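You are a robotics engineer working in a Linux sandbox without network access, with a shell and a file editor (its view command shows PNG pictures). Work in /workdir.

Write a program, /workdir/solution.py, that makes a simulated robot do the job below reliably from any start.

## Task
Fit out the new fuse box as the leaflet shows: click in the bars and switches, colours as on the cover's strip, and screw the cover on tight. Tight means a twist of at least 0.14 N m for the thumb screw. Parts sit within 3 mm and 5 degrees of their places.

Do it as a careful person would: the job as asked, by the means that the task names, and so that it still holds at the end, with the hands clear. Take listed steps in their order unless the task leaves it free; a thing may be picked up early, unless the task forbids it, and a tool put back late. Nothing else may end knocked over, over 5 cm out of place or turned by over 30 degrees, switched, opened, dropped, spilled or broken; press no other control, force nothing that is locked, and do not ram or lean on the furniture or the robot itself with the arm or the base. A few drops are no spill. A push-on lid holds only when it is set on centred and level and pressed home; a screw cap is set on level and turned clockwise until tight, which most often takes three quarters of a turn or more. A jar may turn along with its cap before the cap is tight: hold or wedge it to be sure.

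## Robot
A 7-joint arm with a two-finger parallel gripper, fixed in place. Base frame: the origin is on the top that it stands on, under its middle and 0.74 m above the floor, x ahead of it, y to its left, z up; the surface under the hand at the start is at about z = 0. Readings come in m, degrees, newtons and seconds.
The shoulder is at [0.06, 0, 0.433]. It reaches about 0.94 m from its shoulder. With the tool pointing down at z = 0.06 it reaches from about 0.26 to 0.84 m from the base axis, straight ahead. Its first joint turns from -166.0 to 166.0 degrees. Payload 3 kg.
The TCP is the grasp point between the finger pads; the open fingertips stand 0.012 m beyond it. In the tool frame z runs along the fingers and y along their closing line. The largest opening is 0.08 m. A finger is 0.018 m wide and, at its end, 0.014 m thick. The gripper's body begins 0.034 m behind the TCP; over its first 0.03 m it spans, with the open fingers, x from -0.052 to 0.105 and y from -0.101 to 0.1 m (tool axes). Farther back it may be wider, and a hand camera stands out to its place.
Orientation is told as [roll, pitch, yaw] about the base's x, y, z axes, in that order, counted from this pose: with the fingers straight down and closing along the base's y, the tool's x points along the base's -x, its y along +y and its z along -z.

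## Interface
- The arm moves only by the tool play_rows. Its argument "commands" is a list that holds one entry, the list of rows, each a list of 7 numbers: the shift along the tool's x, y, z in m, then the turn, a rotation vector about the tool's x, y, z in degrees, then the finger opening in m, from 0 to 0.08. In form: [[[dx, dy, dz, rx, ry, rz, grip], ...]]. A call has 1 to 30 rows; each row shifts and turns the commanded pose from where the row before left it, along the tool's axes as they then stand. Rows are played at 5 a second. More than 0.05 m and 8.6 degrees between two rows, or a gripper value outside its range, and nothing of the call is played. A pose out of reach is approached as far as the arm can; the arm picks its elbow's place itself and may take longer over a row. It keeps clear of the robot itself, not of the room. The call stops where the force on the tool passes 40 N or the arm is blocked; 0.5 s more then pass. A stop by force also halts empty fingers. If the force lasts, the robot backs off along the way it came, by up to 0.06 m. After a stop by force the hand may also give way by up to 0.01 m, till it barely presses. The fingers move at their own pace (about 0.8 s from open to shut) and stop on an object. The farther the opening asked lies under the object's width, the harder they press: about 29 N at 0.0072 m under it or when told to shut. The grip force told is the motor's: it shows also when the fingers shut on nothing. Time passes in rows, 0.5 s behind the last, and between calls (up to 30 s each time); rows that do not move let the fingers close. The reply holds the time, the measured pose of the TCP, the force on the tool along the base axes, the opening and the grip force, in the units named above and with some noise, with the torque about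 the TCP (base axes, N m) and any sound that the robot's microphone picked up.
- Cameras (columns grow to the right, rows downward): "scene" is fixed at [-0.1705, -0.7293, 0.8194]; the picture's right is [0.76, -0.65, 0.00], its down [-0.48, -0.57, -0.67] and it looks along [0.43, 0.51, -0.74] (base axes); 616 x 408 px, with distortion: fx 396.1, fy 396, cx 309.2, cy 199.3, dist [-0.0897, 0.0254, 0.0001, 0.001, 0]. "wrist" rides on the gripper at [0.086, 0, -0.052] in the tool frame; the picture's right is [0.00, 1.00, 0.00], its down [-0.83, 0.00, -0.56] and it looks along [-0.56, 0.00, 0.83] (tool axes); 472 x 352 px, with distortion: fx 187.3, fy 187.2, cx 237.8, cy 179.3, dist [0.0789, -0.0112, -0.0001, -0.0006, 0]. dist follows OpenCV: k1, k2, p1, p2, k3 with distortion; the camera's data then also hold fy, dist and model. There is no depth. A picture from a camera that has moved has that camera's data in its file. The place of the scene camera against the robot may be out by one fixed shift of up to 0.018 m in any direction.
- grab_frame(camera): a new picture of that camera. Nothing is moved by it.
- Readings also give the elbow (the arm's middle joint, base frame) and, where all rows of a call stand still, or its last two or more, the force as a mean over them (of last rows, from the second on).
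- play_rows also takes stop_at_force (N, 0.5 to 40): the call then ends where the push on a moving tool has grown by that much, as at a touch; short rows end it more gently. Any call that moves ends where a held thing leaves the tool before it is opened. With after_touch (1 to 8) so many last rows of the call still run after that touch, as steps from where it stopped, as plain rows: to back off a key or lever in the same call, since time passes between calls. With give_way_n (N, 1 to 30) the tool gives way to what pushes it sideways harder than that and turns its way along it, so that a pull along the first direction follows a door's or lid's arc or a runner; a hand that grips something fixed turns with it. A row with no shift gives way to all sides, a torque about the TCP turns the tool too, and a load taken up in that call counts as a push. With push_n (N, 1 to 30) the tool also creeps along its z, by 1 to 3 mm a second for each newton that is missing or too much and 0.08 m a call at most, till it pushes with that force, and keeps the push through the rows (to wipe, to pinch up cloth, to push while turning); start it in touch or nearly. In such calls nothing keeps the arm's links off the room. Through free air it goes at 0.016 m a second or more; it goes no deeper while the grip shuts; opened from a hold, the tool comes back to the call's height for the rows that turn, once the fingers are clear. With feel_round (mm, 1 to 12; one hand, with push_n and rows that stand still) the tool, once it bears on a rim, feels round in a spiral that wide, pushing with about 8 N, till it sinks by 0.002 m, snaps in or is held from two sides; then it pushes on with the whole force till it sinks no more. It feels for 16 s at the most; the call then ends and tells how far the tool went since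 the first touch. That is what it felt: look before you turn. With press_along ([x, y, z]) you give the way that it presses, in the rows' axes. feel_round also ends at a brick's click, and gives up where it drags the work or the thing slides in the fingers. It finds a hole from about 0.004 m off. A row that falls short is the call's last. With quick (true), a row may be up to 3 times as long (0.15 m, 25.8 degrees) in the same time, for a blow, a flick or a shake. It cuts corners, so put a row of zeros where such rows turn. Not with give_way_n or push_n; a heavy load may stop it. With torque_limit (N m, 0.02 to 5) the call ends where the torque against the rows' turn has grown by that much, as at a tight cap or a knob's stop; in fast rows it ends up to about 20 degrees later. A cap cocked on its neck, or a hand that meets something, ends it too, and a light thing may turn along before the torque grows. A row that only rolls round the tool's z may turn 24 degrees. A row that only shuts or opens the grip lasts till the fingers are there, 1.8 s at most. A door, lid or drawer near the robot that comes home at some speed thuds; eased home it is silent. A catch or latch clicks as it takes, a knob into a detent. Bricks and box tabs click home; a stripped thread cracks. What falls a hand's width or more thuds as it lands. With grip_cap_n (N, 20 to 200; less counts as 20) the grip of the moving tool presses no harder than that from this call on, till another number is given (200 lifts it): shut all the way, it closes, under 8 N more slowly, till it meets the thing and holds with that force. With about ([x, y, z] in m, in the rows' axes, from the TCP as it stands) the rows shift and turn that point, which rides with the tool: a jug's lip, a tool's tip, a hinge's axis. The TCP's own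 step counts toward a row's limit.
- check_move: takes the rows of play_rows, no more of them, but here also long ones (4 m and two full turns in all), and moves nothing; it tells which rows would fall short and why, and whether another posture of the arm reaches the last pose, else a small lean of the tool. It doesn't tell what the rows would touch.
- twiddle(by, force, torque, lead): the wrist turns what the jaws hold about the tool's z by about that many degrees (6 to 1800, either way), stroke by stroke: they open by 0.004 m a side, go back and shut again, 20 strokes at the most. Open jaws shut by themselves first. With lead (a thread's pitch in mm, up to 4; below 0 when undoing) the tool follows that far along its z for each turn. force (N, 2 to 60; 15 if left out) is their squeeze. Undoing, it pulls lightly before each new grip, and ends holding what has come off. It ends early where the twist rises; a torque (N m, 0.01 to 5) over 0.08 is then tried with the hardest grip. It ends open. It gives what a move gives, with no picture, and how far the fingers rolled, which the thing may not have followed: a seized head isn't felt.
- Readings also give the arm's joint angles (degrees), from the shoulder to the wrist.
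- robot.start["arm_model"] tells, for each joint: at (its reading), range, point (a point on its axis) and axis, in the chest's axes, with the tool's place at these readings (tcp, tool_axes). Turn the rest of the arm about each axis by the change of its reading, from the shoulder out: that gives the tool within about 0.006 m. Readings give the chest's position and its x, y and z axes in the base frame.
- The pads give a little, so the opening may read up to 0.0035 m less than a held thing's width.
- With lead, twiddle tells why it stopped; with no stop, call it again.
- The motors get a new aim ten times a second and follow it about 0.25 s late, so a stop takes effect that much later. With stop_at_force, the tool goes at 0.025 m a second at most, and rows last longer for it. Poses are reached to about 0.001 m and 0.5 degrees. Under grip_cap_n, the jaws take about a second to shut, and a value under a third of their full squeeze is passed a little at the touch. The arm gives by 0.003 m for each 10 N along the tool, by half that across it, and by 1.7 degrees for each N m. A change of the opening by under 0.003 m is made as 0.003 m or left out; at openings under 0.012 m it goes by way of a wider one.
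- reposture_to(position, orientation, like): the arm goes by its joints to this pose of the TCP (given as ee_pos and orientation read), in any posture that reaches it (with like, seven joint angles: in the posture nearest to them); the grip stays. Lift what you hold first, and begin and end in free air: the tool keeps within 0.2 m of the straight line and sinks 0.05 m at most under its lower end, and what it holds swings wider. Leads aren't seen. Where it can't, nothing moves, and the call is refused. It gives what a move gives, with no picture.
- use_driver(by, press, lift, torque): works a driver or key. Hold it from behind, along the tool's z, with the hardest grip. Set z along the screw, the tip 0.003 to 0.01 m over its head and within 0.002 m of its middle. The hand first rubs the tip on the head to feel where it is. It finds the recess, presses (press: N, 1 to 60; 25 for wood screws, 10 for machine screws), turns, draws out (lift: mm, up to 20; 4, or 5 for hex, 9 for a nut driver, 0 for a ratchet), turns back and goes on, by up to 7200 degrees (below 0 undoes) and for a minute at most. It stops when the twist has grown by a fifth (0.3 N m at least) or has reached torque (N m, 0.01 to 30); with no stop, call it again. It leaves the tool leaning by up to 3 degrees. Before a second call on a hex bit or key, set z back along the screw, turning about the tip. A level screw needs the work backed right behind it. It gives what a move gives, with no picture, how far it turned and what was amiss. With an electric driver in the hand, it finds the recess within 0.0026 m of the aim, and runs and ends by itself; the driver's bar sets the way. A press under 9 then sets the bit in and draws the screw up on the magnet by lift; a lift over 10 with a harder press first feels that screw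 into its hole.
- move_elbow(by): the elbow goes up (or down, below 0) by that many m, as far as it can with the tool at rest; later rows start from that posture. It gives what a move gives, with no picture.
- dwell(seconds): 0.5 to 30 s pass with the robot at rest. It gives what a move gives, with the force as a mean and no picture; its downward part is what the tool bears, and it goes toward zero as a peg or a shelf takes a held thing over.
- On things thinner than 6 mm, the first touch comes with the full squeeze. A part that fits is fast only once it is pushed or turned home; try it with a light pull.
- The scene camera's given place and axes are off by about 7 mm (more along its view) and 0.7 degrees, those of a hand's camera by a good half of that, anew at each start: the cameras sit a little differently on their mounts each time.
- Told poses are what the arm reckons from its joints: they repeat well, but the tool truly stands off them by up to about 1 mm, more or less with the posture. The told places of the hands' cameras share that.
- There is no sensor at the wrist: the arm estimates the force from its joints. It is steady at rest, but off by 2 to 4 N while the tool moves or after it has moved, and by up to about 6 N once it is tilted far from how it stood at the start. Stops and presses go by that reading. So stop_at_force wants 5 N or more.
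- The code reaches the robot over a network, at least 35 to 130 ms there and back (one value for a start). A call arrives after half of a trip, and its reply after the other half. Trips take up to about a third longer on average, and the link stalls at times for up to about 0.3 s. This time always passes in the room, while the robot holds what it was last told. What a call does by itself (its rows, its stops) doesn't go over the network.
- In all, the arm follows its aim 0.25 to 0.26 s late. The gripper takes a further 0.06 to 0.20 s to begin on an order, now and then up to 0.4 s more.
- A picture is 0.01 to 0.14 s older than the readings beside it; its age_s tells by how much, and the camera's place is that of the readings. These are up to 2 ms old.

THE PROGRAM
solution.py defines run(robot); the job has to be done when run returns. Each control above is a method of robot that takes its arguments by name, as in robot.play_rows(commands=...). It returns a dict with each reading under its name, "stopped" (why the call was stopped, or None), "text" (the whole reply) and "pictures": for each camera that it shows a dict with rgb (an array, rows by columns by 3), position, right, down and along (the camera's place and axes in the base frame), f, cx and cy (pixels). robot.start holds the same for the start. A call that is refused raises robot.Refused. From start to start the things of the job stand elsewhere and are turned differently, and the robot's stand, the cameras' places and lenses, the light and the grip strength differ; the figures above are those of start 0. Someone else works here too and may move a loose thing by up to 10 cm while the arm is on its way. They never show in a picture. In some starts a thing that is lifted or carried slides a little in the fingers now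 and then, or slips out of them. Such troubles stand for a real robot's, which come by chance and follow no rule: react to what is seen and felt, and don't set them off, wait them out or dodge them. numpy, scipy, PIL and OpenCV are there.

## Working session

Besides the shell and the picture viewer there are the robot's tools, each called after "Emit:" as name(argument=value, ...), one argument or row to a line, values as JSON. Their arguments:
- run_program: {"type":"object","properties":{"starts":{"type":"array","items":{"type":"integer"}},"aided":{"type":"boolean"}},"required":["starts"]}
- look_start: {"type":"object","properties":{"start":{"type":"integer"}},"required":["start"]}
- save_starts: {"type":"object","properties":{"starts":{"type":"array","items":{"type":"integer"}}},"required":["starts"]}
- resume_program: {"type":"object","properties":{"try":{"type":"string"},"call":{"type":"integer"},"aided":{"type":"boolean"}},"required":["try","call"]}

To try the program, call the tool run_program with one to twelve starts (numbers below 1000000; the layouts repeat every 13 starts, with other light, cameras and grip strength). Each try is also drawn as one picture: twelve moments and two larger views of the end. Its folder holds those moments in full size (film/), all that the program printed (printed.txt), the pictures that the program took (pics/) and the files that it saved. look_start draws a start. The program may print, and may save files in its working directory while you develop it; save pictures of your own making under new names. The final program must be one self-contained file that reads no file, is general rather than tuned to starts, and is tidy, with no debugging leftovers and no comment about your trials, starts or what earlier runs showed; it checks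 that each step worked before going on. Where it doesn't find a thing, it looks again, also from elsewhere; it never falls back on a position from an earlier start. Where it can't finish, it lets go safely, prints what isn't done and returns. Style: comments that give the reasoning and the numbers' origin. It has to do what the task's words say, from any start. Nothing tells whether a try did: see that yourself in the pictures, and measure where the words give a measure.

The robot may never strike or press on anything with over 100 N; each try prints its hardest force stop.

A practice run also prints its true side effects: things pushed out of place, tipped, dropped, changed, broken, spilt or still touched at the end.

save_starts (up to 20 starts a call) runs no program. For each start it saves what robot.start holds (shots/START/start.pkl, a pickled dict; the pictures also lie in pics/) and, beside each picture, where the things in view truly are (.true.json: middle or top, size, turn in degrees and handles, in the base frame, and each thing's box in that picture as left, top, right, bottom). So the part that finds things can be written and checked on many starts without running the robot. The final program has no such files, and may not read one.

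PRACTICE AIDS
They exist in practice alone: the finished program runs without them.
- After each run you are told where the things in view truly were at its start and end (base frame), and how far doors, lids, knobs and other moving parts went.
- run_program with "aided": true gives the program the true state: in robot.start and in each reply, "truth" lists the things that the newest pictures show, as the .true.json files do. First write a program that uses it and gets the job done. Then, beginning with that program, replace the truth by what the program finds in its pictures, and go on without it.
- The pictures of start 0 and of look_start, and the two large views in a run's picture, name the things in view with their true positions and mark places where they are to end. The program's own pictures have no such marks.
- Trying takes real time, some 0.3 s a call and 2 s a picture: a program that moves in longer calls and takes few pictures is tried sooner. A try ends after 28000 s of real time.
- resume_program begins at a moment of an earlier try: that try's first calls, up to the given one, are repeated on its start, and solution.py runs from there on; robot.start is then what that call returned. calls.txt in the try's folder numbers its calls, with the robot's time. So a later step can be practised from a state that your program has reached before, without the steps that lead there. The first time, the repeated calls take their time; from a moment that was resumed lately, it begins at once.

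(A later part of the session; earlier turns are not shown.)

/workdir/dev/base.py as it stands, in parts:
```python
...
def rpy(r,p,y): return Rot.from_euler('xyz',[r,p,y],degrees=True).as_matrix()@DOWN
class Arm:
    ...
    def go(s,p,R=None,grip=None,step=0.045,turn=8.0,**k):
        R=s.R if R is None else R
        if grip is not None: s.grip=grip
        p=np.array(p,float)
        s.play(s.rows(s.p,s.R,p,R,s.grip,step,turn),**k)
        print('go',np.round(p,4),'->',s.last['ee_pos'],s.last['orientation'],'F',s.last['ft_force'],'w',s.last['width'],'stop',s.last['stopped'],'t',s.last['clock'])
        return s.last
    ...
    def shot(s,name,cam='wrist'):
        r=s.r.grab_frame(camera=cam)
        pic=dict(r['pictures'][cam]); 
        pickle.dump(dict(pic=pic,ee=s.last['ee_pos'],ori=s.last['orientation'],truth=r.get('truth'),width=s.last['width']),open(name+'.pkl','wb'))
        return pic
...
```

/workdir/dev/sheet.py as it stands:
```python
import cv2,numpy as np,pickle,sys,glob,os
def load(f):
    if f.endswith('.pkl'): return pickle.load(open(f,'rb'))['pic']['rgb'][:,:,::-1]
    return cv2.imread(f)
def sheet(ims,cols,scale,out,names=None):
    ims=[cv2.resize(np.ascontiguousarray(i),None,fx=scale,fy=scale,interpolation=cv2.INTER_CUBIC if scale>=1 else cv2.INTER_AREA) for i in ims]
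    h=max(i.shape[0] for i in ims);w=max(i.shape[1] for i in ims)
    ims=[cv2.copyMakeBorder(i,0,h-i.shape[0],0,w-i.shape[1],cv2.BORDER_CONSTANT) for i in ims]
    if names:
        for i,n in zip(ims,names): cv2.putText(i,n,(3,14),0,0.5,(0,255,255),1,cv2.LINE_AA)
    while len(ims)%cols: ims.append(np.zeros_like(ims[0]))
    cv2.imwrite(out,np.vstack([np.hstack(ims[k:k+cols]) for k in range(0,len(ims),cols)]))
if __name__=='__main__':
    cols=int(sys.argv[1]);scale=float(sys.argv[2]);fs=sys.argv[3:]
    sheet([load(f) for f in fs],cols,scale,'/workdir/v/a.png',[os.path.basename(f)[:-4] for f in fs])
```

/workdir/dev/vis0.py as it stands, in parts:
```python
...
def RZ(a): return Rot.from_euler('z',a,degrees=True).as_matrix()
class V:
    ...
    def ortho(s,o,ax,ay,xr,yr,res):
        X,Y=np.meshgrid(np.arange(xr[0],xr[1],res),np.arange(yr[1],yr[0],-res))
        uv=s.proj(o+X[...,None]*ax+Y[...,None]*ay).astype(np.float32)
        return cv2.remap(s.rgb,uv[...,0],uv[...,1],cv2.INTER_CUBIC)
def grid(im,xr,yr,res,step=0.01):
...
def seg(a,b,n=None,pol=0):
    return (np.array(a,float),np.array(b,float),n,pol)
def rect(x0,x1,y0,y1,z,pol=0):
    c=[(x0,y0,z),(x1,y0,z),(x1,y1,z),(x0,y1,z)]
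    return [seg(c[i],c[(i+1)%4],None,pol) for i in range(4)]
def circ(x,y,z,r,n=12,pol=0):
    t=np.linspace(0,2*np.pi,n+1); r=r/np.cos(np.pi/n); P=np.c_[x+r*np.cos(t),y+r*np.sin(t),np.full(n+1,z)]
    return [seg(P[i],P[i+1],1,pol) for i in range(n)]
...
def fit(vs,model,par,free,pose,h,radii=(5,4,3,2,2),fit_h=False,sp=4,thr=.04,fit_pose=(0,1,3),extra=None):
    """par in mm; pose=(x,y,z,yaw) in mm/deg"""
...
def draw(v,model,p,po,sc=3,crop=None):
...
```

View /workdir/v/b.png

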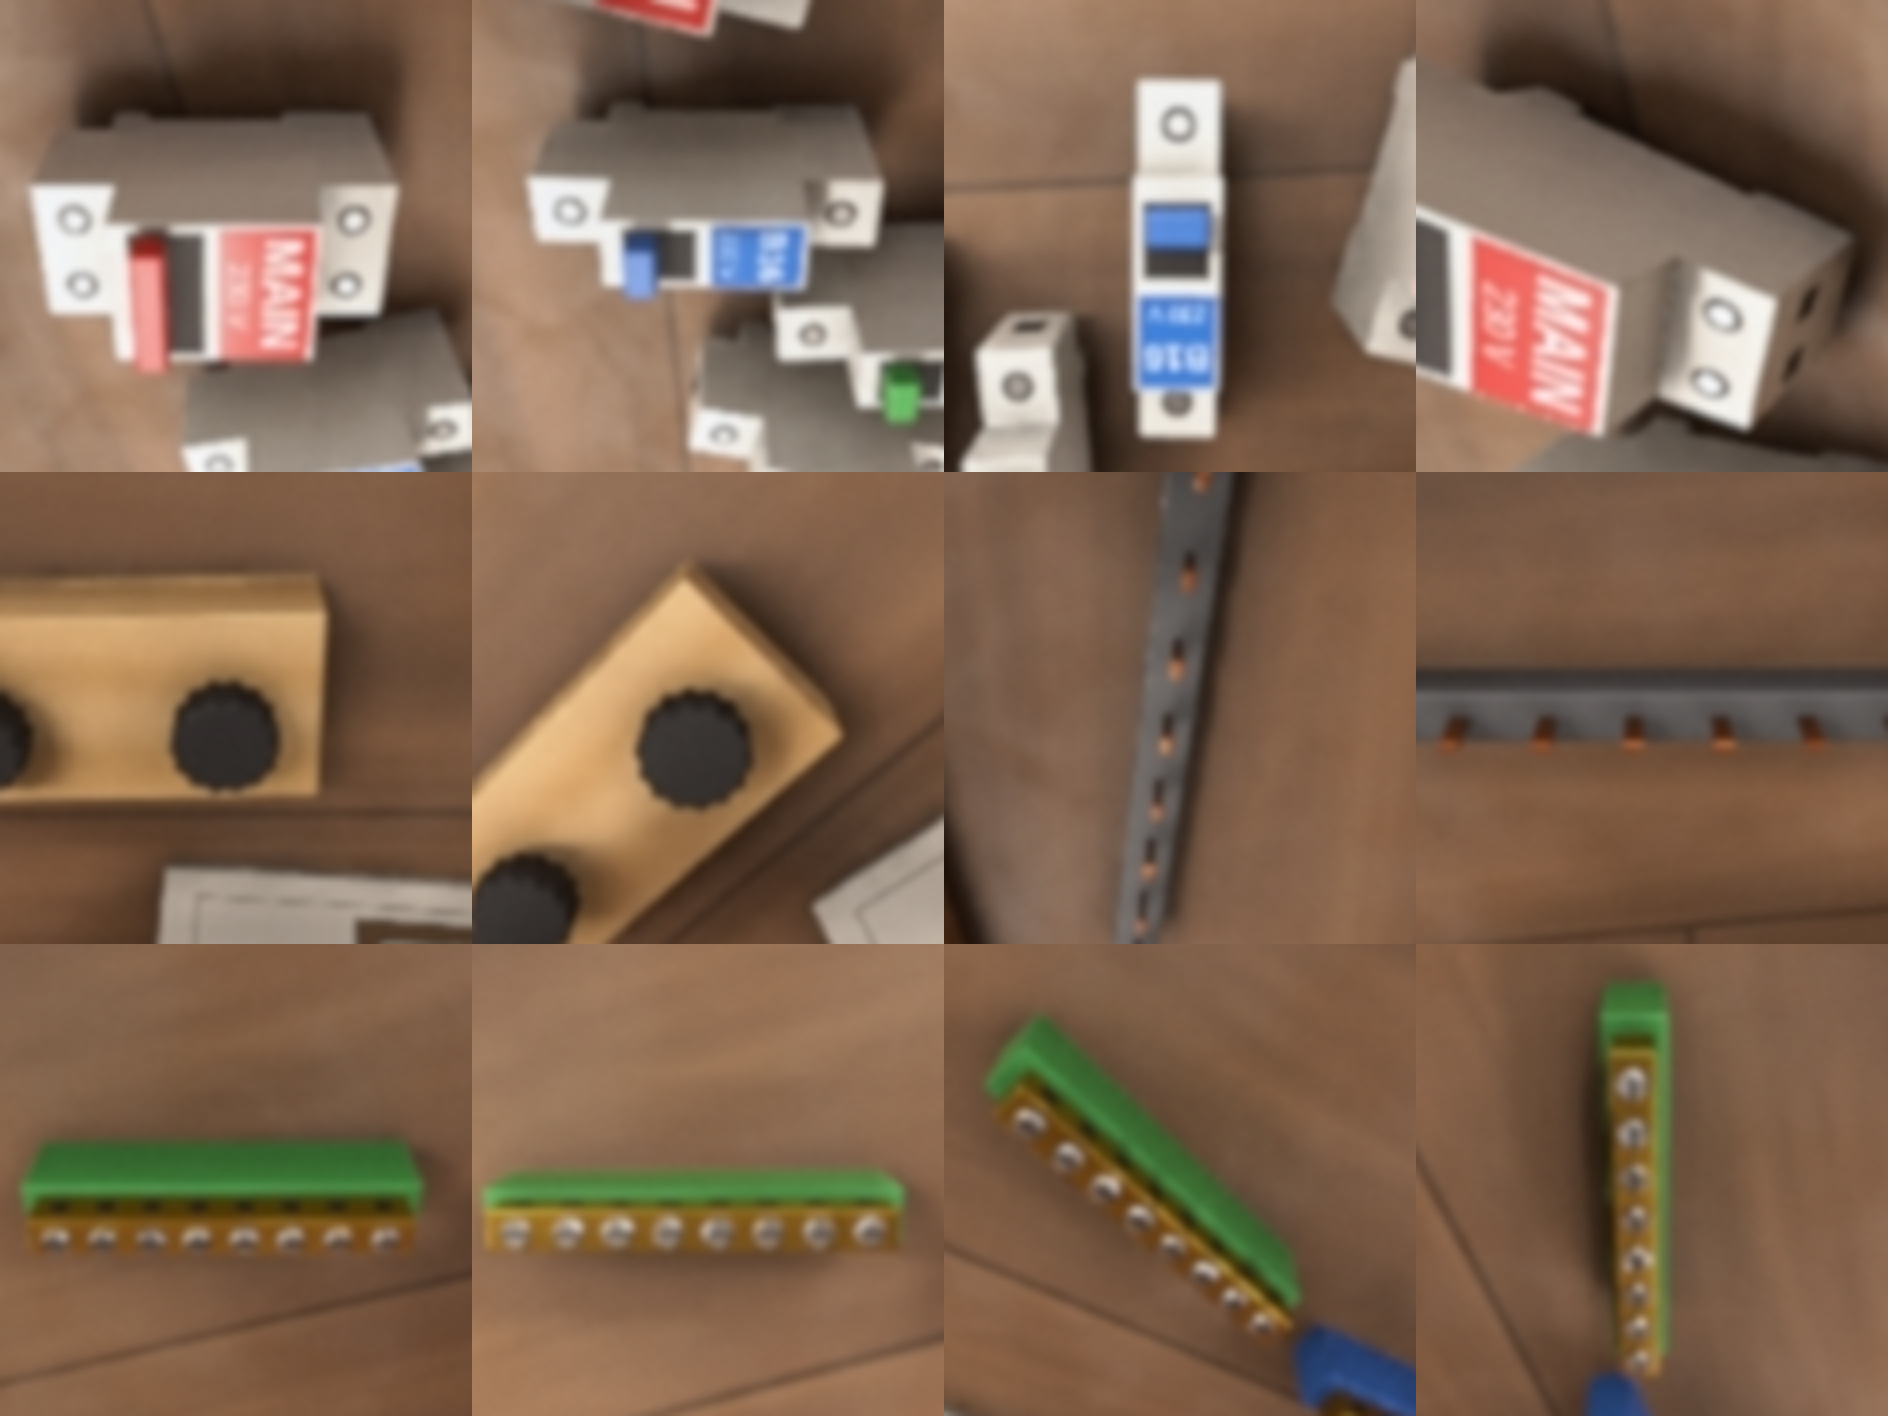

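```bash
cd /workdir; cat > dev/c3.py <<'EOF'
import sys; sys.path.insert(0,'/workdir/dev')
from vis0 import *
from sheet import sheet
L=lambda pat,idx=None:[V(f) for i,f in enumerate(sorted(glob.glob(f'/workdir/runs/005_start11/{pat}*.pkl'))) if idx is None or i in idx]
h=np.load('/workdir/dev/h11b.npy')
def vert(xs,ys,z0,z1): return [seg((x,y,z0),(x,y,z1)) for x in xs for y in ys]
def brk(p):
    g=type('o',(),p);w=g.w
    E=rect(-w,w,-g.L,-g.n,g.zs,1)[:2]+rect(-w,w,-g.L,-g.n,g.zs,1)[3:]+rect(-w,w,g.n,g.L,g.zs,1)[1:]+rect(-w,w,-g.n,g.n,g.zn,1)
    E+=rect(-w+g.m,w-g.m,g.l0,g.l1,g.zn,-1)+rect(-w+g.tm,w-g.tm,g.t0,g.t1,g.zt)+rect(-w+g.dm,w-g.dm,g.d0,g.d1,g.zn,-1)[1:]
    E+=vert((-w,w),(-g.L,g.L),g.z0,g.zs)
    for x in (-w,w): E+=[seg((x,g.f1,0),(x,g.L,0)),seg((x,-g.L,g.z1),(x,g.f0,g.z1)),seg((x,-16,g.z2),(x,16,g.z2))]
    for x in ((0,) if w<10 else (-9,9)):
        for y in (-g.sy,g.sy): E+=circ(x,y,g.zs,g.sr,8,-1)
    return E,[(-w,w,-g.L,g.L,0,g.zs),(-w,w,-g.n,g.n,0,g.zn),(-w+g.tm,w-g.tm,g.t0,g.t1,0,g.zt)]
par=dict(w=17.8,L=41,n=22.5,zs=46,zn=62,m=1,l0=1,l1=21.5,tm=2,t0=-17,t1=-11,zt=69.5,dm=2,d0=-17,d1=-3,z0=8,f1=18,z1=6,f0=-26,z2=6,sy=32,sr=3.5)
ims=[]
vs=L('brk',[0,1,2,3,4,5,6,7,8])
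p,po,_=fit(vs,brk,par,[k for k in par if k not in('z0','f1','f0','d0')],(589,138,.6,-16),h,radii=(5,4,3,2,2,2),sp=3)
ims+=[draw(vs[i],brk,p,po,3,400) for i in (0,3,8)]
par=dict(p,w=8.9);vs=L('brk',[1,2,3,4,5,6,7])
p,po,_=fit(vs,brk,par,[k for k in par if k not in('z0','f1','f0','d0')],(660,151,.6,-3),h,radii=(4,3,2,2,2),sp=3)
ims+=[draw(vs[i],brk,p,po,3,400) for i in (6,)]
def bar(p):
    g=type('o',(),p)
    return rect(-g.L,g.L,-g.w,g.w,g.z)+rect(-g.L,g.L,-g.w,g.w,0)+vert((-g.L,g.L),(-g.w,g.w),0,g.z)+rect(-g.L2,g.L2,-g.w2,g.w2,g.z2),[(-g.L,g.L,-g.w,g.w,0,g.z),(-g.L2,g.L2,-g.w2,g.w2,0,g.z2)]
par=dict(L=40,w=6,z=18,L2=37,w2=4,z2=28);vs=L('sm',[7,8,9,10])
p,po,_=fit(vs,bar,par,list(par),(151,447,.6,-17),h,radii=(4,3,2,2,2),sp=2,thr=.02)
ims+=[draw(vs[i],bar,p,po,3,400) for i in (0,2)]
def bus(p):
    g=type('o',(),p)
    return rect(-g.L,g.L,-g.w,g.w,g.z)+rect(-g.L,g.L,-g.w,g.w,0)+vert((-g.L,g.L),(-g.w,g.w),0,g.z)+sum([rect(18*i-2,18*i+2,-.7,.7,23) for i in range(-4,5)],[]),[(-g.L,g.L,-g.w,g.w,0,g.z)]
par=dict(L=81,w=6,z=12);vs=L('sm',[3,4,5,6])+L('box',[0,4,8,9,10,11])
p,po,_=fit(vs,bus,par,list(par),(356,420,.6,-7),h,radii=(4,3,2,2,2),sp=2,thr=.02)
ims+=[draw(vs[i],bus,p,po,3,400) for i in (1,2)]
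def blk(p):
    g=type('o',(),p)
    return rect(-g.L,g.L,-g.w,g.w,g.z,1)+circ(g.a,0,g.zk,g.r,16,-1)+circ(g.b,0,g.zk,g.r,16,-1),[(-g.L,g.L,-g.w,g.w,0,g.z)]
par=dict(L=40,w=20,z=25,a=20,b=-20,zk=37,r=11);vs=L('sm',[0,1,2])+L('brk',[8,9])+L('box',[9])
p,po,_=fit(vs,blk,par,list(par),(515,450.6,.6,1),h,radii=(7,5,4,3,2,2,2),sp=2,thr=.02)
ims+=[draw(vs[i],blk,p,po,3,400) for i in (0,3)]
def cov(p):
    g=type('o',(),p)
    E=rect(-g.L,g.L,-g.w,g.w,g.z,1)+rect(-g.wx,g.wx,g.w0,g.w1,g.z,-1)+circ(g.hx,0,g.z,g.hr,8,-1)+circ(-g.hx,0,g.z,g.hr,8,-1)+rect(-g.gx,g.gx,g.g0,g.g1,g.gz)+rect(-g.sx,g.sx,g.s0,g.s1,g.z,-1)+rect(-g.dx,g.dx,g.d0,g.d1,g.z,-1)
    return E,[(-g.gx,g.gx,g.g0,g.g1,0,g.gz)]
par=dict(L=150,w=85,z=34,wx=109,w0=-23.5,w1=23.5,hx=133,hr=3.5,gx=45,g0=-50,g1=-40,gz=50,sx=108,s0=27,s1=35,dx=45,d0=62,d1=74);vs=L('cov',[0,1,2,3,5])
p,po,_=fit(vs,cov,par,list(par),(-20,281,.6,-8),h,radii=(7,5,4,3,2,2,2),sp=3,thr=.03)
sheet(ims,5,.9,'/workdir/v/a.png');a=cv2.imread('/workdir/v/a.png');b=np.hstack([draw(vs[i],cov,p,po,2)[:560] for i in (2,4)])[:,:a.shape[1]]
cv2.imwrite('/workdir/v/a.png',np.vstack([a,b]))
EOF
python3 dev/c3.py
```

```text
n 2021 med 0.174 pose [588.78 137.76   0.6  -16.34] h [2.92 1.12 5.33] [ 0.06 -0.08 -0.  ]
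{'w': 17.97, 'L': 40.99, 'n': 22.65, 'zs': 43.62, 'zn': 61.73, 'm': 1.59, 'l0': 1.5, 'l1': 20.85, 'tm': 3.05, 't0': -17.06, 't1': -10.15, 'zt': 69.33, 'dm': 2.38, 'd1': -2.19, 'z1': 12.07, 'z2': 4.85, 'sy': 32.0, 'sr': 3.73}
n 1076 med 0.182 pose [ 6.5980e+02  1.5047e+02  6.0000e-01 -3.5500e+00] h [2.92 1.12 5.33] [ 0.06 -0.08 -0.  ]
{'w': 9.04, 'L': 40.87, 'n': 22.78, 'zs': 43.69, 'zn': 61.64, 'm': 1.56, 'l0': 1.55, 'l1': 20.72, 'tm': 2.91, 't0': -17.21, 't1': -10.37, 'zt': 69.37, 'dm': 2.45, 'd1': -2.22, 'z1': 12.42, 'z2': 4.97, 'sy': 32.0, 'sr': 3.74}
n 776 med 0.281 pose [151.11 446.52   0.6  -16.55] h [2.92 1.12 5.33] [ 0.06 -0.08 -0.  ]
{'L': 39.91, 'w': 5.43, 'z': 18.09, 'L2': 37.26, 'w2': 3.98, 'z2': 29.08}
n 2918 med 0.21 pose [355.33 419.43   0.6   -6.97] h [2.92 1.12 5.33] [ 0.06 -0.08 -0.  ]
{'L': 80.91, 'w': 5.98, 'z': 10.81}
n 402 med 0.309 pose [516.15 450.08   0.6    0.97] h [2.92 1.12 5.33] [ 0.06 -0.08 -0.  ]
{'L': 56.04, 'w': 22.2, 'z': 21.44, 'a': 18.68, 'b': -20.7, 'zk': 34.51, 'r': 10.92}
n 3118 med 0.169 pose [-19.71 280.26   0.6   -7.62] h [2.92 1.12 5.33] [ 0.06 -0.08 -0.  ]
{'L': 150.27, 'w': 84.88, 'z': 33.25, 'wx': 108.34, 'w0': -23.0, 'w1': 22.47, 'hx': 132.94, 'hr': 3.33, 'gx': 49.86, 'g0': -51.81, 'g1': -40.83, 'gz': 48.19, 'sx': 107.28, 's0': 29.31, 's1': 36.93, 'dx': 44.73, 'd0': 65.05, 'd1': 71.47}
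```

View /workdir/v/a.png

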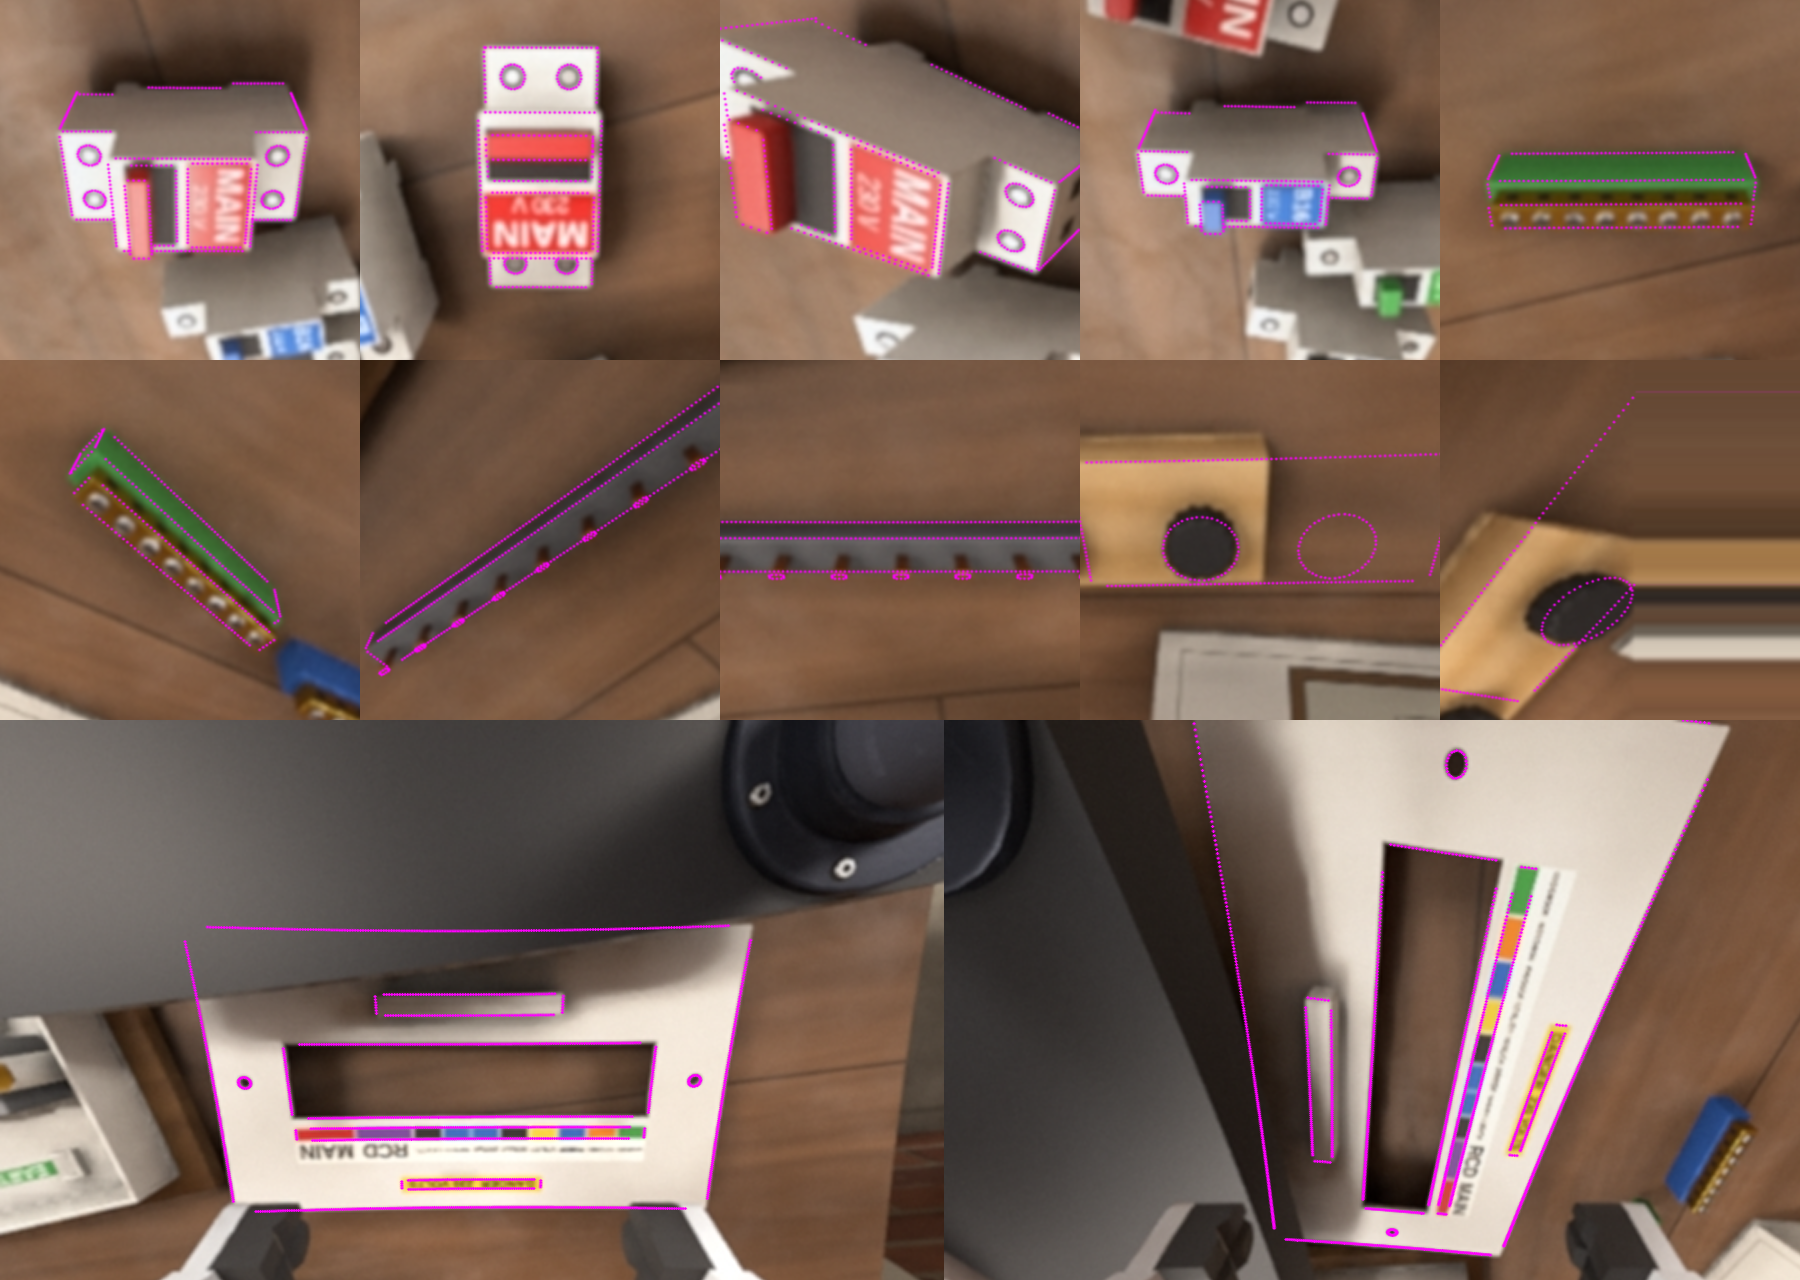

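```bash
cd /workdir
cat > dev/e4.py <<'EOF'
def say(r): print('   ',' | '.join(l for l in r['text'].split('\n') if not l.startswith(('chest','elbow','joint','clock'))))
def run(robot):
    a=Arm(robot)
    B=RZ(5.11);o=np.array([.33814,.2508,0.0005])
    W=lambda x,y,z:o+B@np.array([x,y,z])/1000
    # earth bar
    R=rpy(0,0,-16.55);c=np.array([.1511,.4465,0])
    a.go(c+[0,0,.15],R,.03);a.go(c+[0,0,.03],R);a.go(c+[0,0,.020],R,stop_at_force=10);say(a.go(c+[0,0,.020],R,0.0));a.shot('g0')
    a.go(c+[0,0,.12]);R=rpy(0,0,5.11);a.go(W(-60,60,120),R);a.go(W(-60,60,50),R);a.go(W(-60,60,47),R);a.shot('g1')
    say(a.go(W(-60,60,30),R,stop_at_force=8));say(a.go(W(-60,60,30),R,stop_at_force=25));a.shot('g2')
    say(a.go(a.p+[0,0,.004],stop_at_force=8))
    a.go(a.p,None,.02);a.go(a.p+[0,0,.08]);a.shot('g3')
    # busbar
    R=rpy(0,0,-6.97);c=np.array([.35533,.41943,0])
    a.go(c+[0,0,.13],R,.03);a.go(c+[0,0,.04],R);say(a.go(c+[0,0,.029],R,stop_at_force=10));say(a.go(c+[0,0,.029],R,0.0));a.shot('g4')
    say(a.go(c+[0,0,.12]));a.shot('g5')
    R=rpy(0,0,5.11);a.go(W(-18,-34,120),R);a.go(W(-18,-34,60),R);a.go(W(-18,-34,57),R);a.shot('g6')
    say(a.go(W(-18,-34,40),R,stop_at_force=8));say(a.go(W(-18,-34,40),R,stop_at_force=25));a.shot('g7')
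    a.go(a.p,None,.02);a.go(a.p+[0,0,.08]);a.shot('g8')
    # push the box
    a.go(W(40,-60,120),R,0.0);a.go(W(40,-60,50),R);say(a.go(W(40,-85,50),R,stop_at_force=25));a.shot('g9');a.go(W(40,-60,50),R);a.go(W(40,-60,150),R);a.shot('g10')
EOF
cat dev/base.py dev/e4.py > solution.py
```

```text
(no output)
```

Emit:
run_program(
  starts=[11],
  aided=true,
)

```text
start 11: the program ran to its end; ended at 36 s after 41 calls; force stops 1, the hardest at 40 N; side effects: none; picture: runs/006_start11/film.png
truly, at the start (base frame, m): back box middle [0.338, 0.251, 0.038], turned 5.0 degrees; front cover middle [-0.02, 0.281, 0.025], turned -8.0 degrees; busbar middle [0.356, 0.42, 0.012], turned -7.0 degrees; earth bar middle [0.151, 0.447, 0.015], turned -17.0 degrees; neutral bar middle [0.053, 0.475, 0.015], turned -1.0 degrees; mains isolator middle [0.589, 0.138, 0.035], turned -16.0 degrees; trip unit middle [0.597, 0.274, 0.035], turned 12.0 degrees; black circuit breaker middle [0.648, 0.443, 0.035], turned 18.0 degrees; blue circuit breaker middle [0.66, 0.151, 0.035], turned -3.0 degrees; blue circuit breaker middle [0.838, 0.336, 0.035], turned 14.0 degrees; black circuit breaker middle [0.745, 0.183, 0.035], turned -15.0 degrees; yellow circuit breaker middle [0.668, 0.316, 0.035], turned -7.0 degrees; blue circuit breaker middle [0.793, 0.33, 0.035], turned 0.0 degrees; orange circuit breaker middle [0.723, 0.444, 0.035], turned -25.0 degrees; green circuit breaker middle [0.699, 0.209, 0.035], turned 0.0 degrees; thumb screw middle [0.535, 0.451, 0.023], turned 1.0 degrees
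truly, at the end (base frame, m): back box middle [0.339, 0.245, 0.038], turned 4.0 degrees; front cover middle [-0.02, 0.281, 0.025], turned -8.0 degrees; busbar middle [0.325, 0.209, 0.035], turned 4.0 degrees; earth bar middle [0.275, 0.301, 0.034], turned 4.0 degrees; neutral bar middle [0.053, 0.475, 0.015], turned -1.0 degrees; mains isolator middle [0.589, 0.138, 0.035], turned -16.0 degrees; trip unit middle [0.597, 0.274, 0.035], turned 12.0 degrees; black circuit breaker middle [0.648, 0.443, 0.035], turned 18.0 degrees; blue circuit breaker middle [0.66, 0.151, 0.035], turned -3.0 degrees; blue circuit breaker middle [0.838, 0.336, 0.035], turned 14.0 degrees; black circuit breaker middle [0.745, 0.183, 0.035], turned -15.0 degrees; yellow circuit breaker middle [0.668, 0.316, 0.035], turned -7.0 degrees; blue circuit breaker middle [0.793, 0.33, 0.035], turned 0.0 degrees; orange circuit breaker middle [0.723, 0.444, 0.035], turned -25.0 degrees; green circuit breaker middle [0.699, 0.209, 0.035], turned 0.0 degrees; thumb screw middle [0.535, 0.451, 0.023], turned 1.0 degrees
5] -> [0.3242, 0.2156, 0.0514] [0.1, -0.4, 5.4] F [-1.2, 1.3, 1.3] w 0.0012 stop stopped in row 1: the force on the tool changed by as much as was asked; the commanded pose now lies on the row's line, as far along as the tool got t 26.7
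    ee_pos: [0.3242, 0.2156, 0.0514] | orientation: [0.1, -0.4, 5.4] | ft_force: [-1.2, 1.3, 1.3] | ft_torque: [-0.11, 0.0, 0.16] | width: 0.0012 | grasp_force: 33.1 | stops so far: 1, the hardest at 40 N | stopped in row 1: the force on the tool changed by as much as was asked; the commanded pose now lies on the row's line, as far along as the tool got
go [0.3232 0.2153 0.0405] -> [0.324, 0.2158, 0.0493] [0.1, -0.1, 5.3] F [-0.3, 1.3, 0.1] w 0.0012 stop stopped in row 1: the force on the tool changed by as much as was asked; the commanded pose now lies on the row's line, as far along as the tool got t 28.0
    ee_pos: [0.324, 0.2158, 0.0493] | orientation: [0.1, -0.1, 5.3] | ft_force: [-0.3, 1.3, 0.1] | ft_torque: [-0.12, 0.04, -0.02] | width: 0.0012 | grasp_force: 32.8 | stops so far: 1, the hardest at 40 N | stopped in row 1: the force on the tool changed by as much as was asked; the commanded pose now lies on the row's line, as far along as the tool got
go [0.324  0.2158 0.0493] -> [0.3236, 0.2155, 0.0497] [0.1, -0.1, 5.3] F [-0.9, 1.4, 0.8] w 0.0202 stop None t 29.0
go [0.3236 0.2155 0.1297] -> [0.3225, 0.2153, 0.1297] [0.1, -0.1, 5.4] F [-0.1, 1.1, 0.5] w 0.0202 stop None t 30.0
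go [0.3833 0.1946 0.1205] -> [0.3837, 0.1943, 0.1212] [0.1, 0.1, 4.9] F [-0.5, 2.1, 0.2] w 0.0 stop None t 31.0
go [0.3833 0.1946 0.0505] -> [0.3838, 0.1949, 0.0498] [-0.2, -0.1, 5.3] F [-1.0, 0.8, 0.3] w 0.0 stop None t 32.0
go [0.3856 0.1697 0.0505] -> [0.3842, 0.1826, 0.0505] [0.0, -0.2, 5.5] F [-1.1, 0.6, 0.6] w 0.0 stop stopped in row 1: the force on the tool changed by as much as was asked; the commanded pose now lies on the row's line, as far along as the tool got t 33.6
    ee_pos: [0.3842, 0.1826, 0.0505] | orientation: [0.0, -0.2, 5.5] | ft_force: [-1.1, 0.6, 0.6] | ft_torque: [0.0, -0.15, 0.1] | width: 0.0 | grasp_force: 23.9 | stops so far: 1, the hardest at 40 N | stopped in row 1: the force on the tool changed by as much as was asked; the commanded pose now lies on the row's line, as far along as the tool got
go [0.3833 0.1946 0.0505] -> [0.3841, 0.195, 0.0503] [0.1, 0.2, 4.6] F [-0.4, 0.4, 0.6] w 0.0 stop None t 34.7
go [0.3833 0.1946 0.1505] -> [0.3828, 0.1939, 0.1506] [-0.2, 0.0, 5.2] F [-1.2, 1.2, 0.8] w 0.0 stop None t 35.8
```

```bash
cd /workdir; cat runs/006_start11/printed.txt | head -36 | sed 's/the force on the tool changed by as much as was asked; the commanded pose now lies on the row.s line, as far along as the tool got/FORCE/g' | cut -c1-330; python3 dev/sheet.py 4 1 runs/006_start11/g[0-8].pkl runs/006_start11/g9.pkl runs/006_start11/g10.pkl
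```

```text
go [0.1511 0.4465 0.15  ] -> [0.1508, 0.4467, 0.15] [-0.2, 0.0, -16.5] F [-0.3, 0.9, 0.5] w 0.03 stop None t 2.5
go [0.1511 0.4465 0.03  ] -> [0.1509, 0.4467, 0.0302] [-0.1, 0.0, -16.5] F [0.3, 0.2, 1.2] w 0.03 stop None t 3.7
go [0.1511 0.4465 0.02  ] -> [0.1519, 0.4465, 0.0205] [0.0, 0.0, -16.5] F [-0.5, 0.8, 0.4] w 0.03 stop None t 4.7
go [0.1511 0.4465 0.02  ] -> [0.1507, 0.4472, 0.02] [0.5, 0.0, -16.5] F [-0.9, 0.6, 2.0] w 0.0114 stop None t 5.9
    ee_pos: [0.1507, 0.4472, 0.02] | orientation: [0.5, 0.0, -16.5] | ft_force: [-0.9, 0.6, 2.0] | ft_torque: [-0.18, -0.24, 0.03] | width: 0.0114 | grasp_force: 32.9
go [0.1511 0.4465 0.12  ] -> [0.1511, 0.4457, 0.1188] [0.2, 0.0, -16.5] F [0.0, 1.1, 0.1] w 0.0114 stop None t 7.1
go [0.273  0.3052 0.1205] -> [0.2722, 0.305, 0.1212] [0.3, 0.1, 5.2] F [0.0, 1.1, -0.7] w 0.0114 stop None t 8.7
go [0.273  0.3052 0.0505] -> [0.2741, 0.3054, 0.0503] [-0.1, -0.2, 5.0] F [-0.2, 0.6, 0.5] w 0.0114 stop None t 9.8
go [0.273  0.3052 0.0475] -> [0.2722, 0.3055, 0.0476] [-0.1, -0.2, 5.0] F [-0.5, 0.8, 0.6] w 0.0114 stop None t 10.5
go [0.273  0.3052 0.0305] -> [0.2724, 0.3052, 0.0422] [-0.1, -0.2, 5.0] F [-0.3, 1.5, 0.1] w 0.0114 stop stopped in row 1: FORCE t 11.7
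    ee_pos: [0.2724, 0.3052, 0.0422] | orientation: [-0.1, -0.2, 5.0] | ft_force: [-0.3, 1.5, 0.1] | ft_torque: [-0.22, 0.03, -0.07] | width: 0.0114 | grasp_force: 32.9 | stopped in row 1: FORCE
go [0.273  0.3052 0.0305] -> [0.2744, 0.306, 0.0398] [0.3, 0.3, 4.8] F [-1.5, 0.2, 2.3] w 0.0114 stop stopped in row 1: the force on the tool passed its limit at 40 N (the readings are from after the stop); the commanded pose is now the measured one t 12.8
    ee_pos: [0.2744, 0.306, 0.0398] | orientation: [0.3, 0.3, 4.8] | ft_force: [-1.5, 0.2, 2.3] | ft_torque: [0.11, -0.13, -0.01] | width: 0.0114 | grasp_force: 32.9 | stops so far: 1, the hardest at 40 N | stopped in row 1: the force on the tool passed its limit at 40 N (the readings are from after the stop); the commanded pose
go [0.2744 0.306  0.0438] -> [0.2744, 0.3056, 0.0434] [0.3, 0.4, 4.8] F [-0.7, 0.5, -0.7] w 0.0114 stop None t 13.6
    ee_pos: [0.2744, 0.3056, 0.0434] | orientation: [0.3, 0.4, 4.8] | ft_force: [-0.7, 0.5, -0.7] | ft_torque: [-0.03, 0.0, 0.1] | width: 0.0114 | grasp_force: 32.7 | stops so far: 1, the hardest at 40 N
go [0.2744 0.3056 0.0434] -> [0.2749, 0.3037, 0.0434] [0.1, 0.5, 4.7] F [0.4, -3.4, 1.7] w 0.0196 stop None t 15.1
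go [0.2749 0.3037 0.1234] -> [0.2743, 0.3056, 0.1232] [0.3, 0.4, 4.8] F [0.1, 0.9, 1.0] w 0.0204 stop None t 16.0
go [0.3553 0.4194 0.13  ] -> [0.3562, 0.4197, 0.1303] [-0.1, 0.2, -6.7] F [-1.1, -0.7, 0.1] w 0.0304 stop None t 17.4
go [0.3553 0.4194 0.04  ] -> [0.3553, 0.4193, 0.0397] [0.2, -0.3, -7.1] F [-1.2, 1.3, 1.3] w 0.0304 stop None t 18.6
go [0.3553 0.4194 0.029 ] -> [0.3549, 0.4194, 0.0289] [-0.2, 0.3, -7.2] F [-0.4, 0.6, 1.6] w 0.0304 stop None t 19.6
    ee_pos: [0.3549, 0.4194, 0.0289] | orientation: [-0.2, 0.3, -7.2] | ft_force: [-0.4, 0.6, 1.6] | ft_torque: [0.05, 0.0, 0.1] | width: 0.0304 | grasp_force: 0.2 | stops so far: 1, the hardest at 40 N
go [0.3553 0.4194 0.029 ] -> [0.3555, 0.4191, 0.0287] [0.2, -0.3, -7.1] F [-0.2, 1.2, 1.0] w 0.0012 stop None t 20.8
    ee_pos: [0.3555, 0.4191, 0.0287] | orientation: [0.2, -0.3, -7.1] | ft_force: [-0.2, 1.2, 1.0] | ft_torque: [-0.03, -0.06, -0.03] | width: 0.0012 | grasp_force: 32.9 | stops so far: 1, the hardest at 40 N
go [0.3553 0.4194 0.12  ] -> [0.3554, 0.4197, 0.1202] [0.2, -0.4, -7.1] F [-0.3, 1.3, -0.3] w 0.0012 stop None t 22.0
    ee_pos: [0.3554, 0.4197, 0.1202] | orientation: [0.2, -0.4, -7.1] | ft_force: [-0.3, 1.3, -0.3] | ft_torque: [-0.14, 0.07, -0.01] | width: 0.0012 | grasp_force: 33.2 | stops so far: 1, the hardest at 40 N
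go [0.3232 0.2153 0.1205] -> [0.3241, 0.2156, 0.1213] [0.0, 0.1, 5.1] F [-0.7, 0.7, -0.7] w 0.0012 stop None t 23.7
go [0.3232 0.2153 0.0605] -> [0.3232, 0.215, 0.0597] [-0.1, 0.2, 5.1] F [-0.6, 0.9, 0.5] w 0.0012 stop None t 24.7
go [0.3232 0.2153 0.0575] -> [0.3235, 0.2152, 0.0577] [-0.1, 0.2, 5.1] F [-0.6, 1.2, 0.6] w 0.0012 stop None t 25.4
go [0.3232 0.2153 0.0405] -> [0.3242, 0.2156, 0.0514] [0.1, -0.4, 5.4] F [-1.2, 1.3, 1.3] w 0.0012 stop stopped in row 1: FORCE t 26.7
    ee_pos: [0.3242, 0.2156, 0.0514] | orientation: [0.1, -0.4, 5.4] | ft_force: [-1.2, 1.3, 1.3] | ft_torque: [-0.11, 0.0, 0.16] | width: 0.0012 | grasp_force: 33.1 | stops so far: 1, the hardest at 40 N | stopped in row 1: FORCE
go [0.3232 0.2153 0.0405] -> [0.324, 0.2158, 0.0493] [0.1, -0.1, 5.3] F [-0.3, 1.3, 0.1] w 0.0012 stop stopped in row 1: FORCE t 28.0
    ee_pos: [0.324, 0.2158, 0.0493] | orientation: [0.1, -0.1, 5.3] | ft_force: [-0.3, 1.3, 0.1] | ft_torque: [-0.12, 0.04, -0.02] | width: 0.0012 | grasp_force: 32.8 | stops so far: 1, the hardest at 40 N | stopped in row 1: FORCE
go [0.324  0.2158 0.0493] -> [0.3236, 0.2155, 0.0497] [0.1, -0.1, 5.3] F [-0.9, 1.4, 0.8] w 0.0202 stop None t 29.0
go [0.3236 0.2155 0.1297] -> [0.3225, 0.2153, 0.1297] [0.1, -0.1, 5.4] F [-0.1, 1.1, 0.5] w 0.0202 stop None t 30.0
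go [0.3833 0.1946 0.1205] -> [0.3837, 0.1943, 0.1212] [0.1, 0.1, 4.9] F [-0.5, 2.1, 0.2] w 0.0 stop None t 31.0
go [0.3833 0.1946 0.0505] -> [0.3838, 0.1949, 0.0498] [-0.2, -0.1, 5.3] F [-1.0, 0.8, 0.3] w 0.0 stop None t 32.0
```

View /workdir/v/a.png

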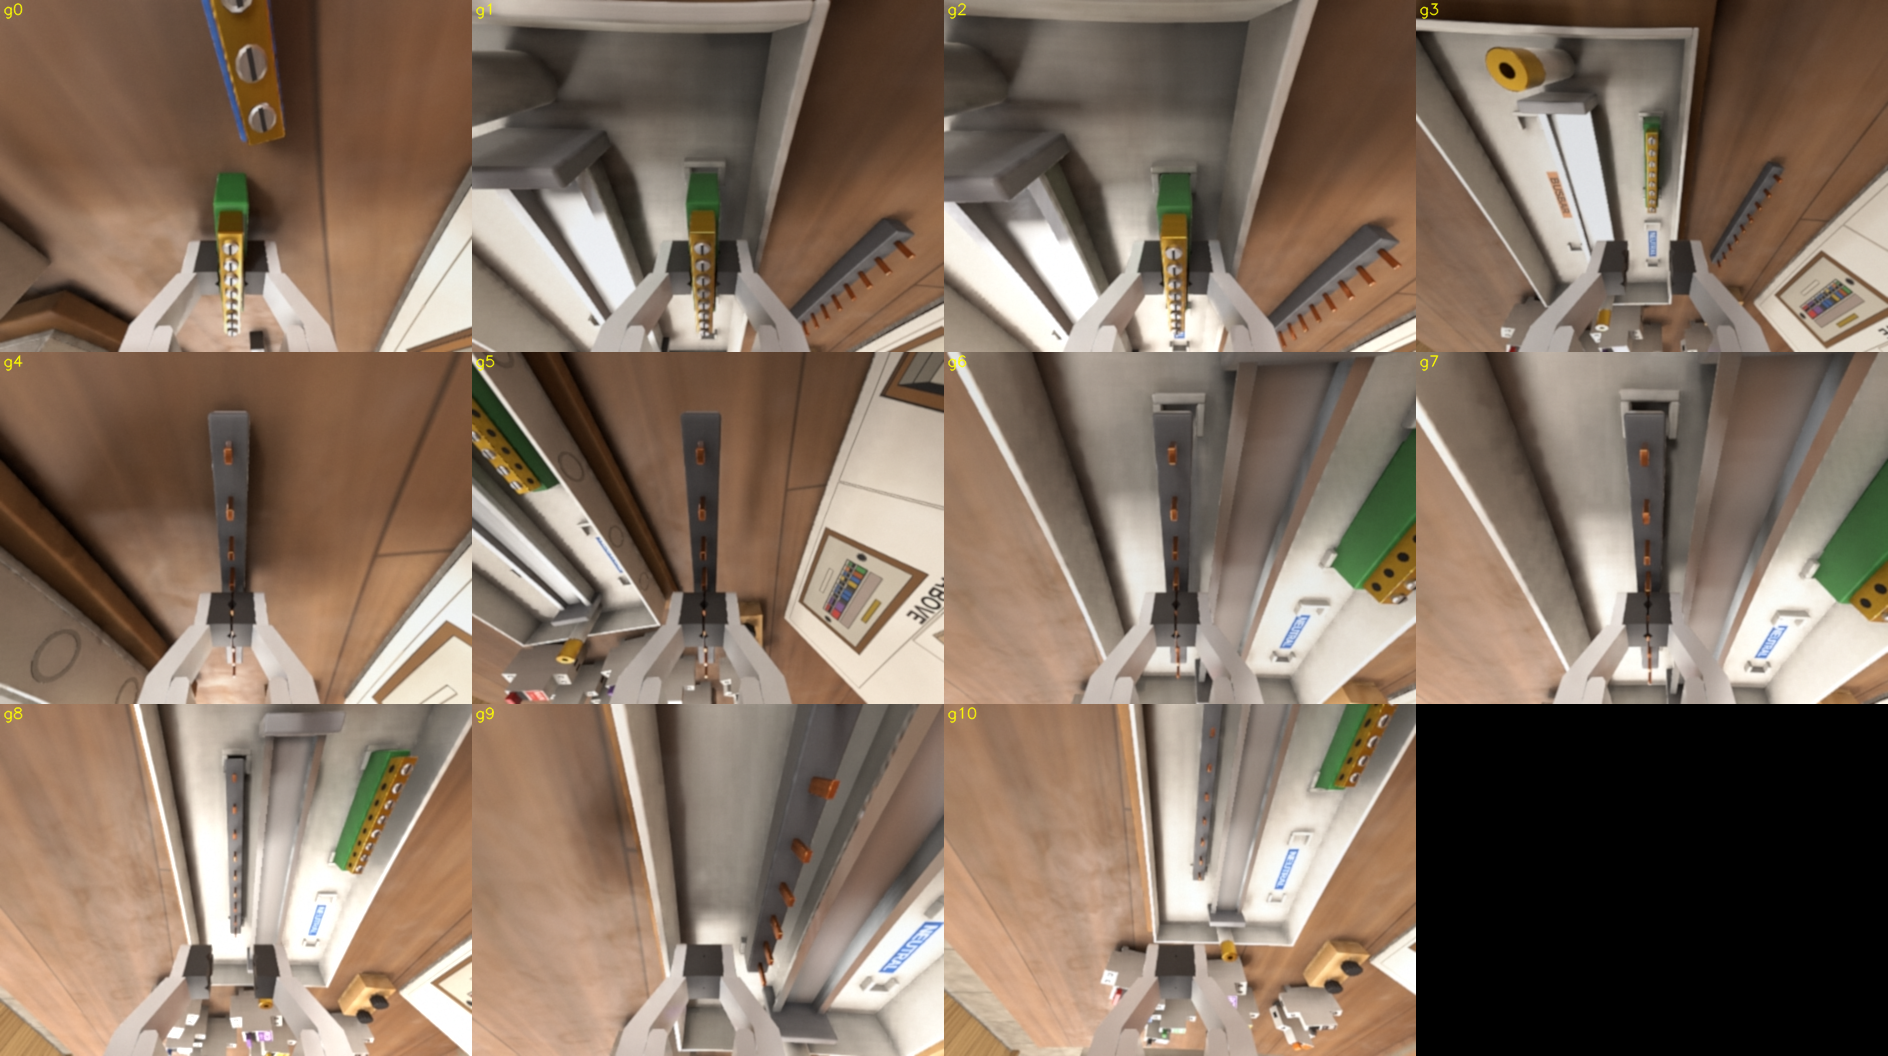

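```bash
cd /workdir
cat > dev/e5.py <<'EOF'
def run(robot):
    import time
    a=Arm(robot)
    def chk(p,R):
        rv=Rot.from_matrix(a.R.T@R).as_rotvec(degrees=True)
        r=robot.check_move(commands=[[[*map(float,a.R.T@(np.array(p)-a.p)),*map(float,rv),0.05]]])
        return r['text']
    out=[]
    a.go([0.40,-0.05,0.14],rpy(0,0,0))
    for yaw in (90,0,-90):
        a.go([0.40,-0.05,0.14],rpy(0,0,yaw))
        for z in (0.04,0.085,0.125,0.16):
            print('yaw',yaw,'z',z)
            for y in (-0.25,-0.2,-0.15,-0.1,-0.05,0,0.05,0.1,0.15,0.2):
                s=''
                for x in (0.2,0.22,0.24,0.26,0.28,0.30,0.32,0.34)[::-1]:
                    t=chk([x,y,z],rpy(0,0,yaw)); out.append((yaw,x,y,z,t))
                    c='.' if t.startswith('every') else ('B' if 'body' in t else 'J' if 'joint' in t else '?')
                    if c!='.' and 'no clear' not in t: c=c.lower()
                    s=c+s
                    if c in 'BJ?': break
                print(f'{y:6.2f} {s:>8}')
    pickle.dump(out,open('reach.pkl','wb'))
EOF
cat dev/base.py dev/e5.py > solution.py
python3 - <<'EOF'
import sys; sys.path.insert(0,'/workdir/dev')
from vis0 import *
ims=[]
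for i in (0,10,11):
    d=pickle.load(open(f'/workdir/shots/{i}/start.pkl','rb'));pickle.dump(dict(pic=d['pictures']['scene']),open('/tmp/t.pkl','wb'));v=V('/tmp/t.pkl')
    xr=(-.3,.3);yr=(-.3,.3)
    ims.append(grid(v.ortho(np.array([0,0,.1]),np.array([1,0,0]),np.array([0,1,0]),xr,yr,.001),xr,yr,.001,.05))
cv2.imwrite('/workdir/v/a.png',np.hstack(ims))
EOF
```

```text
(no output)
```

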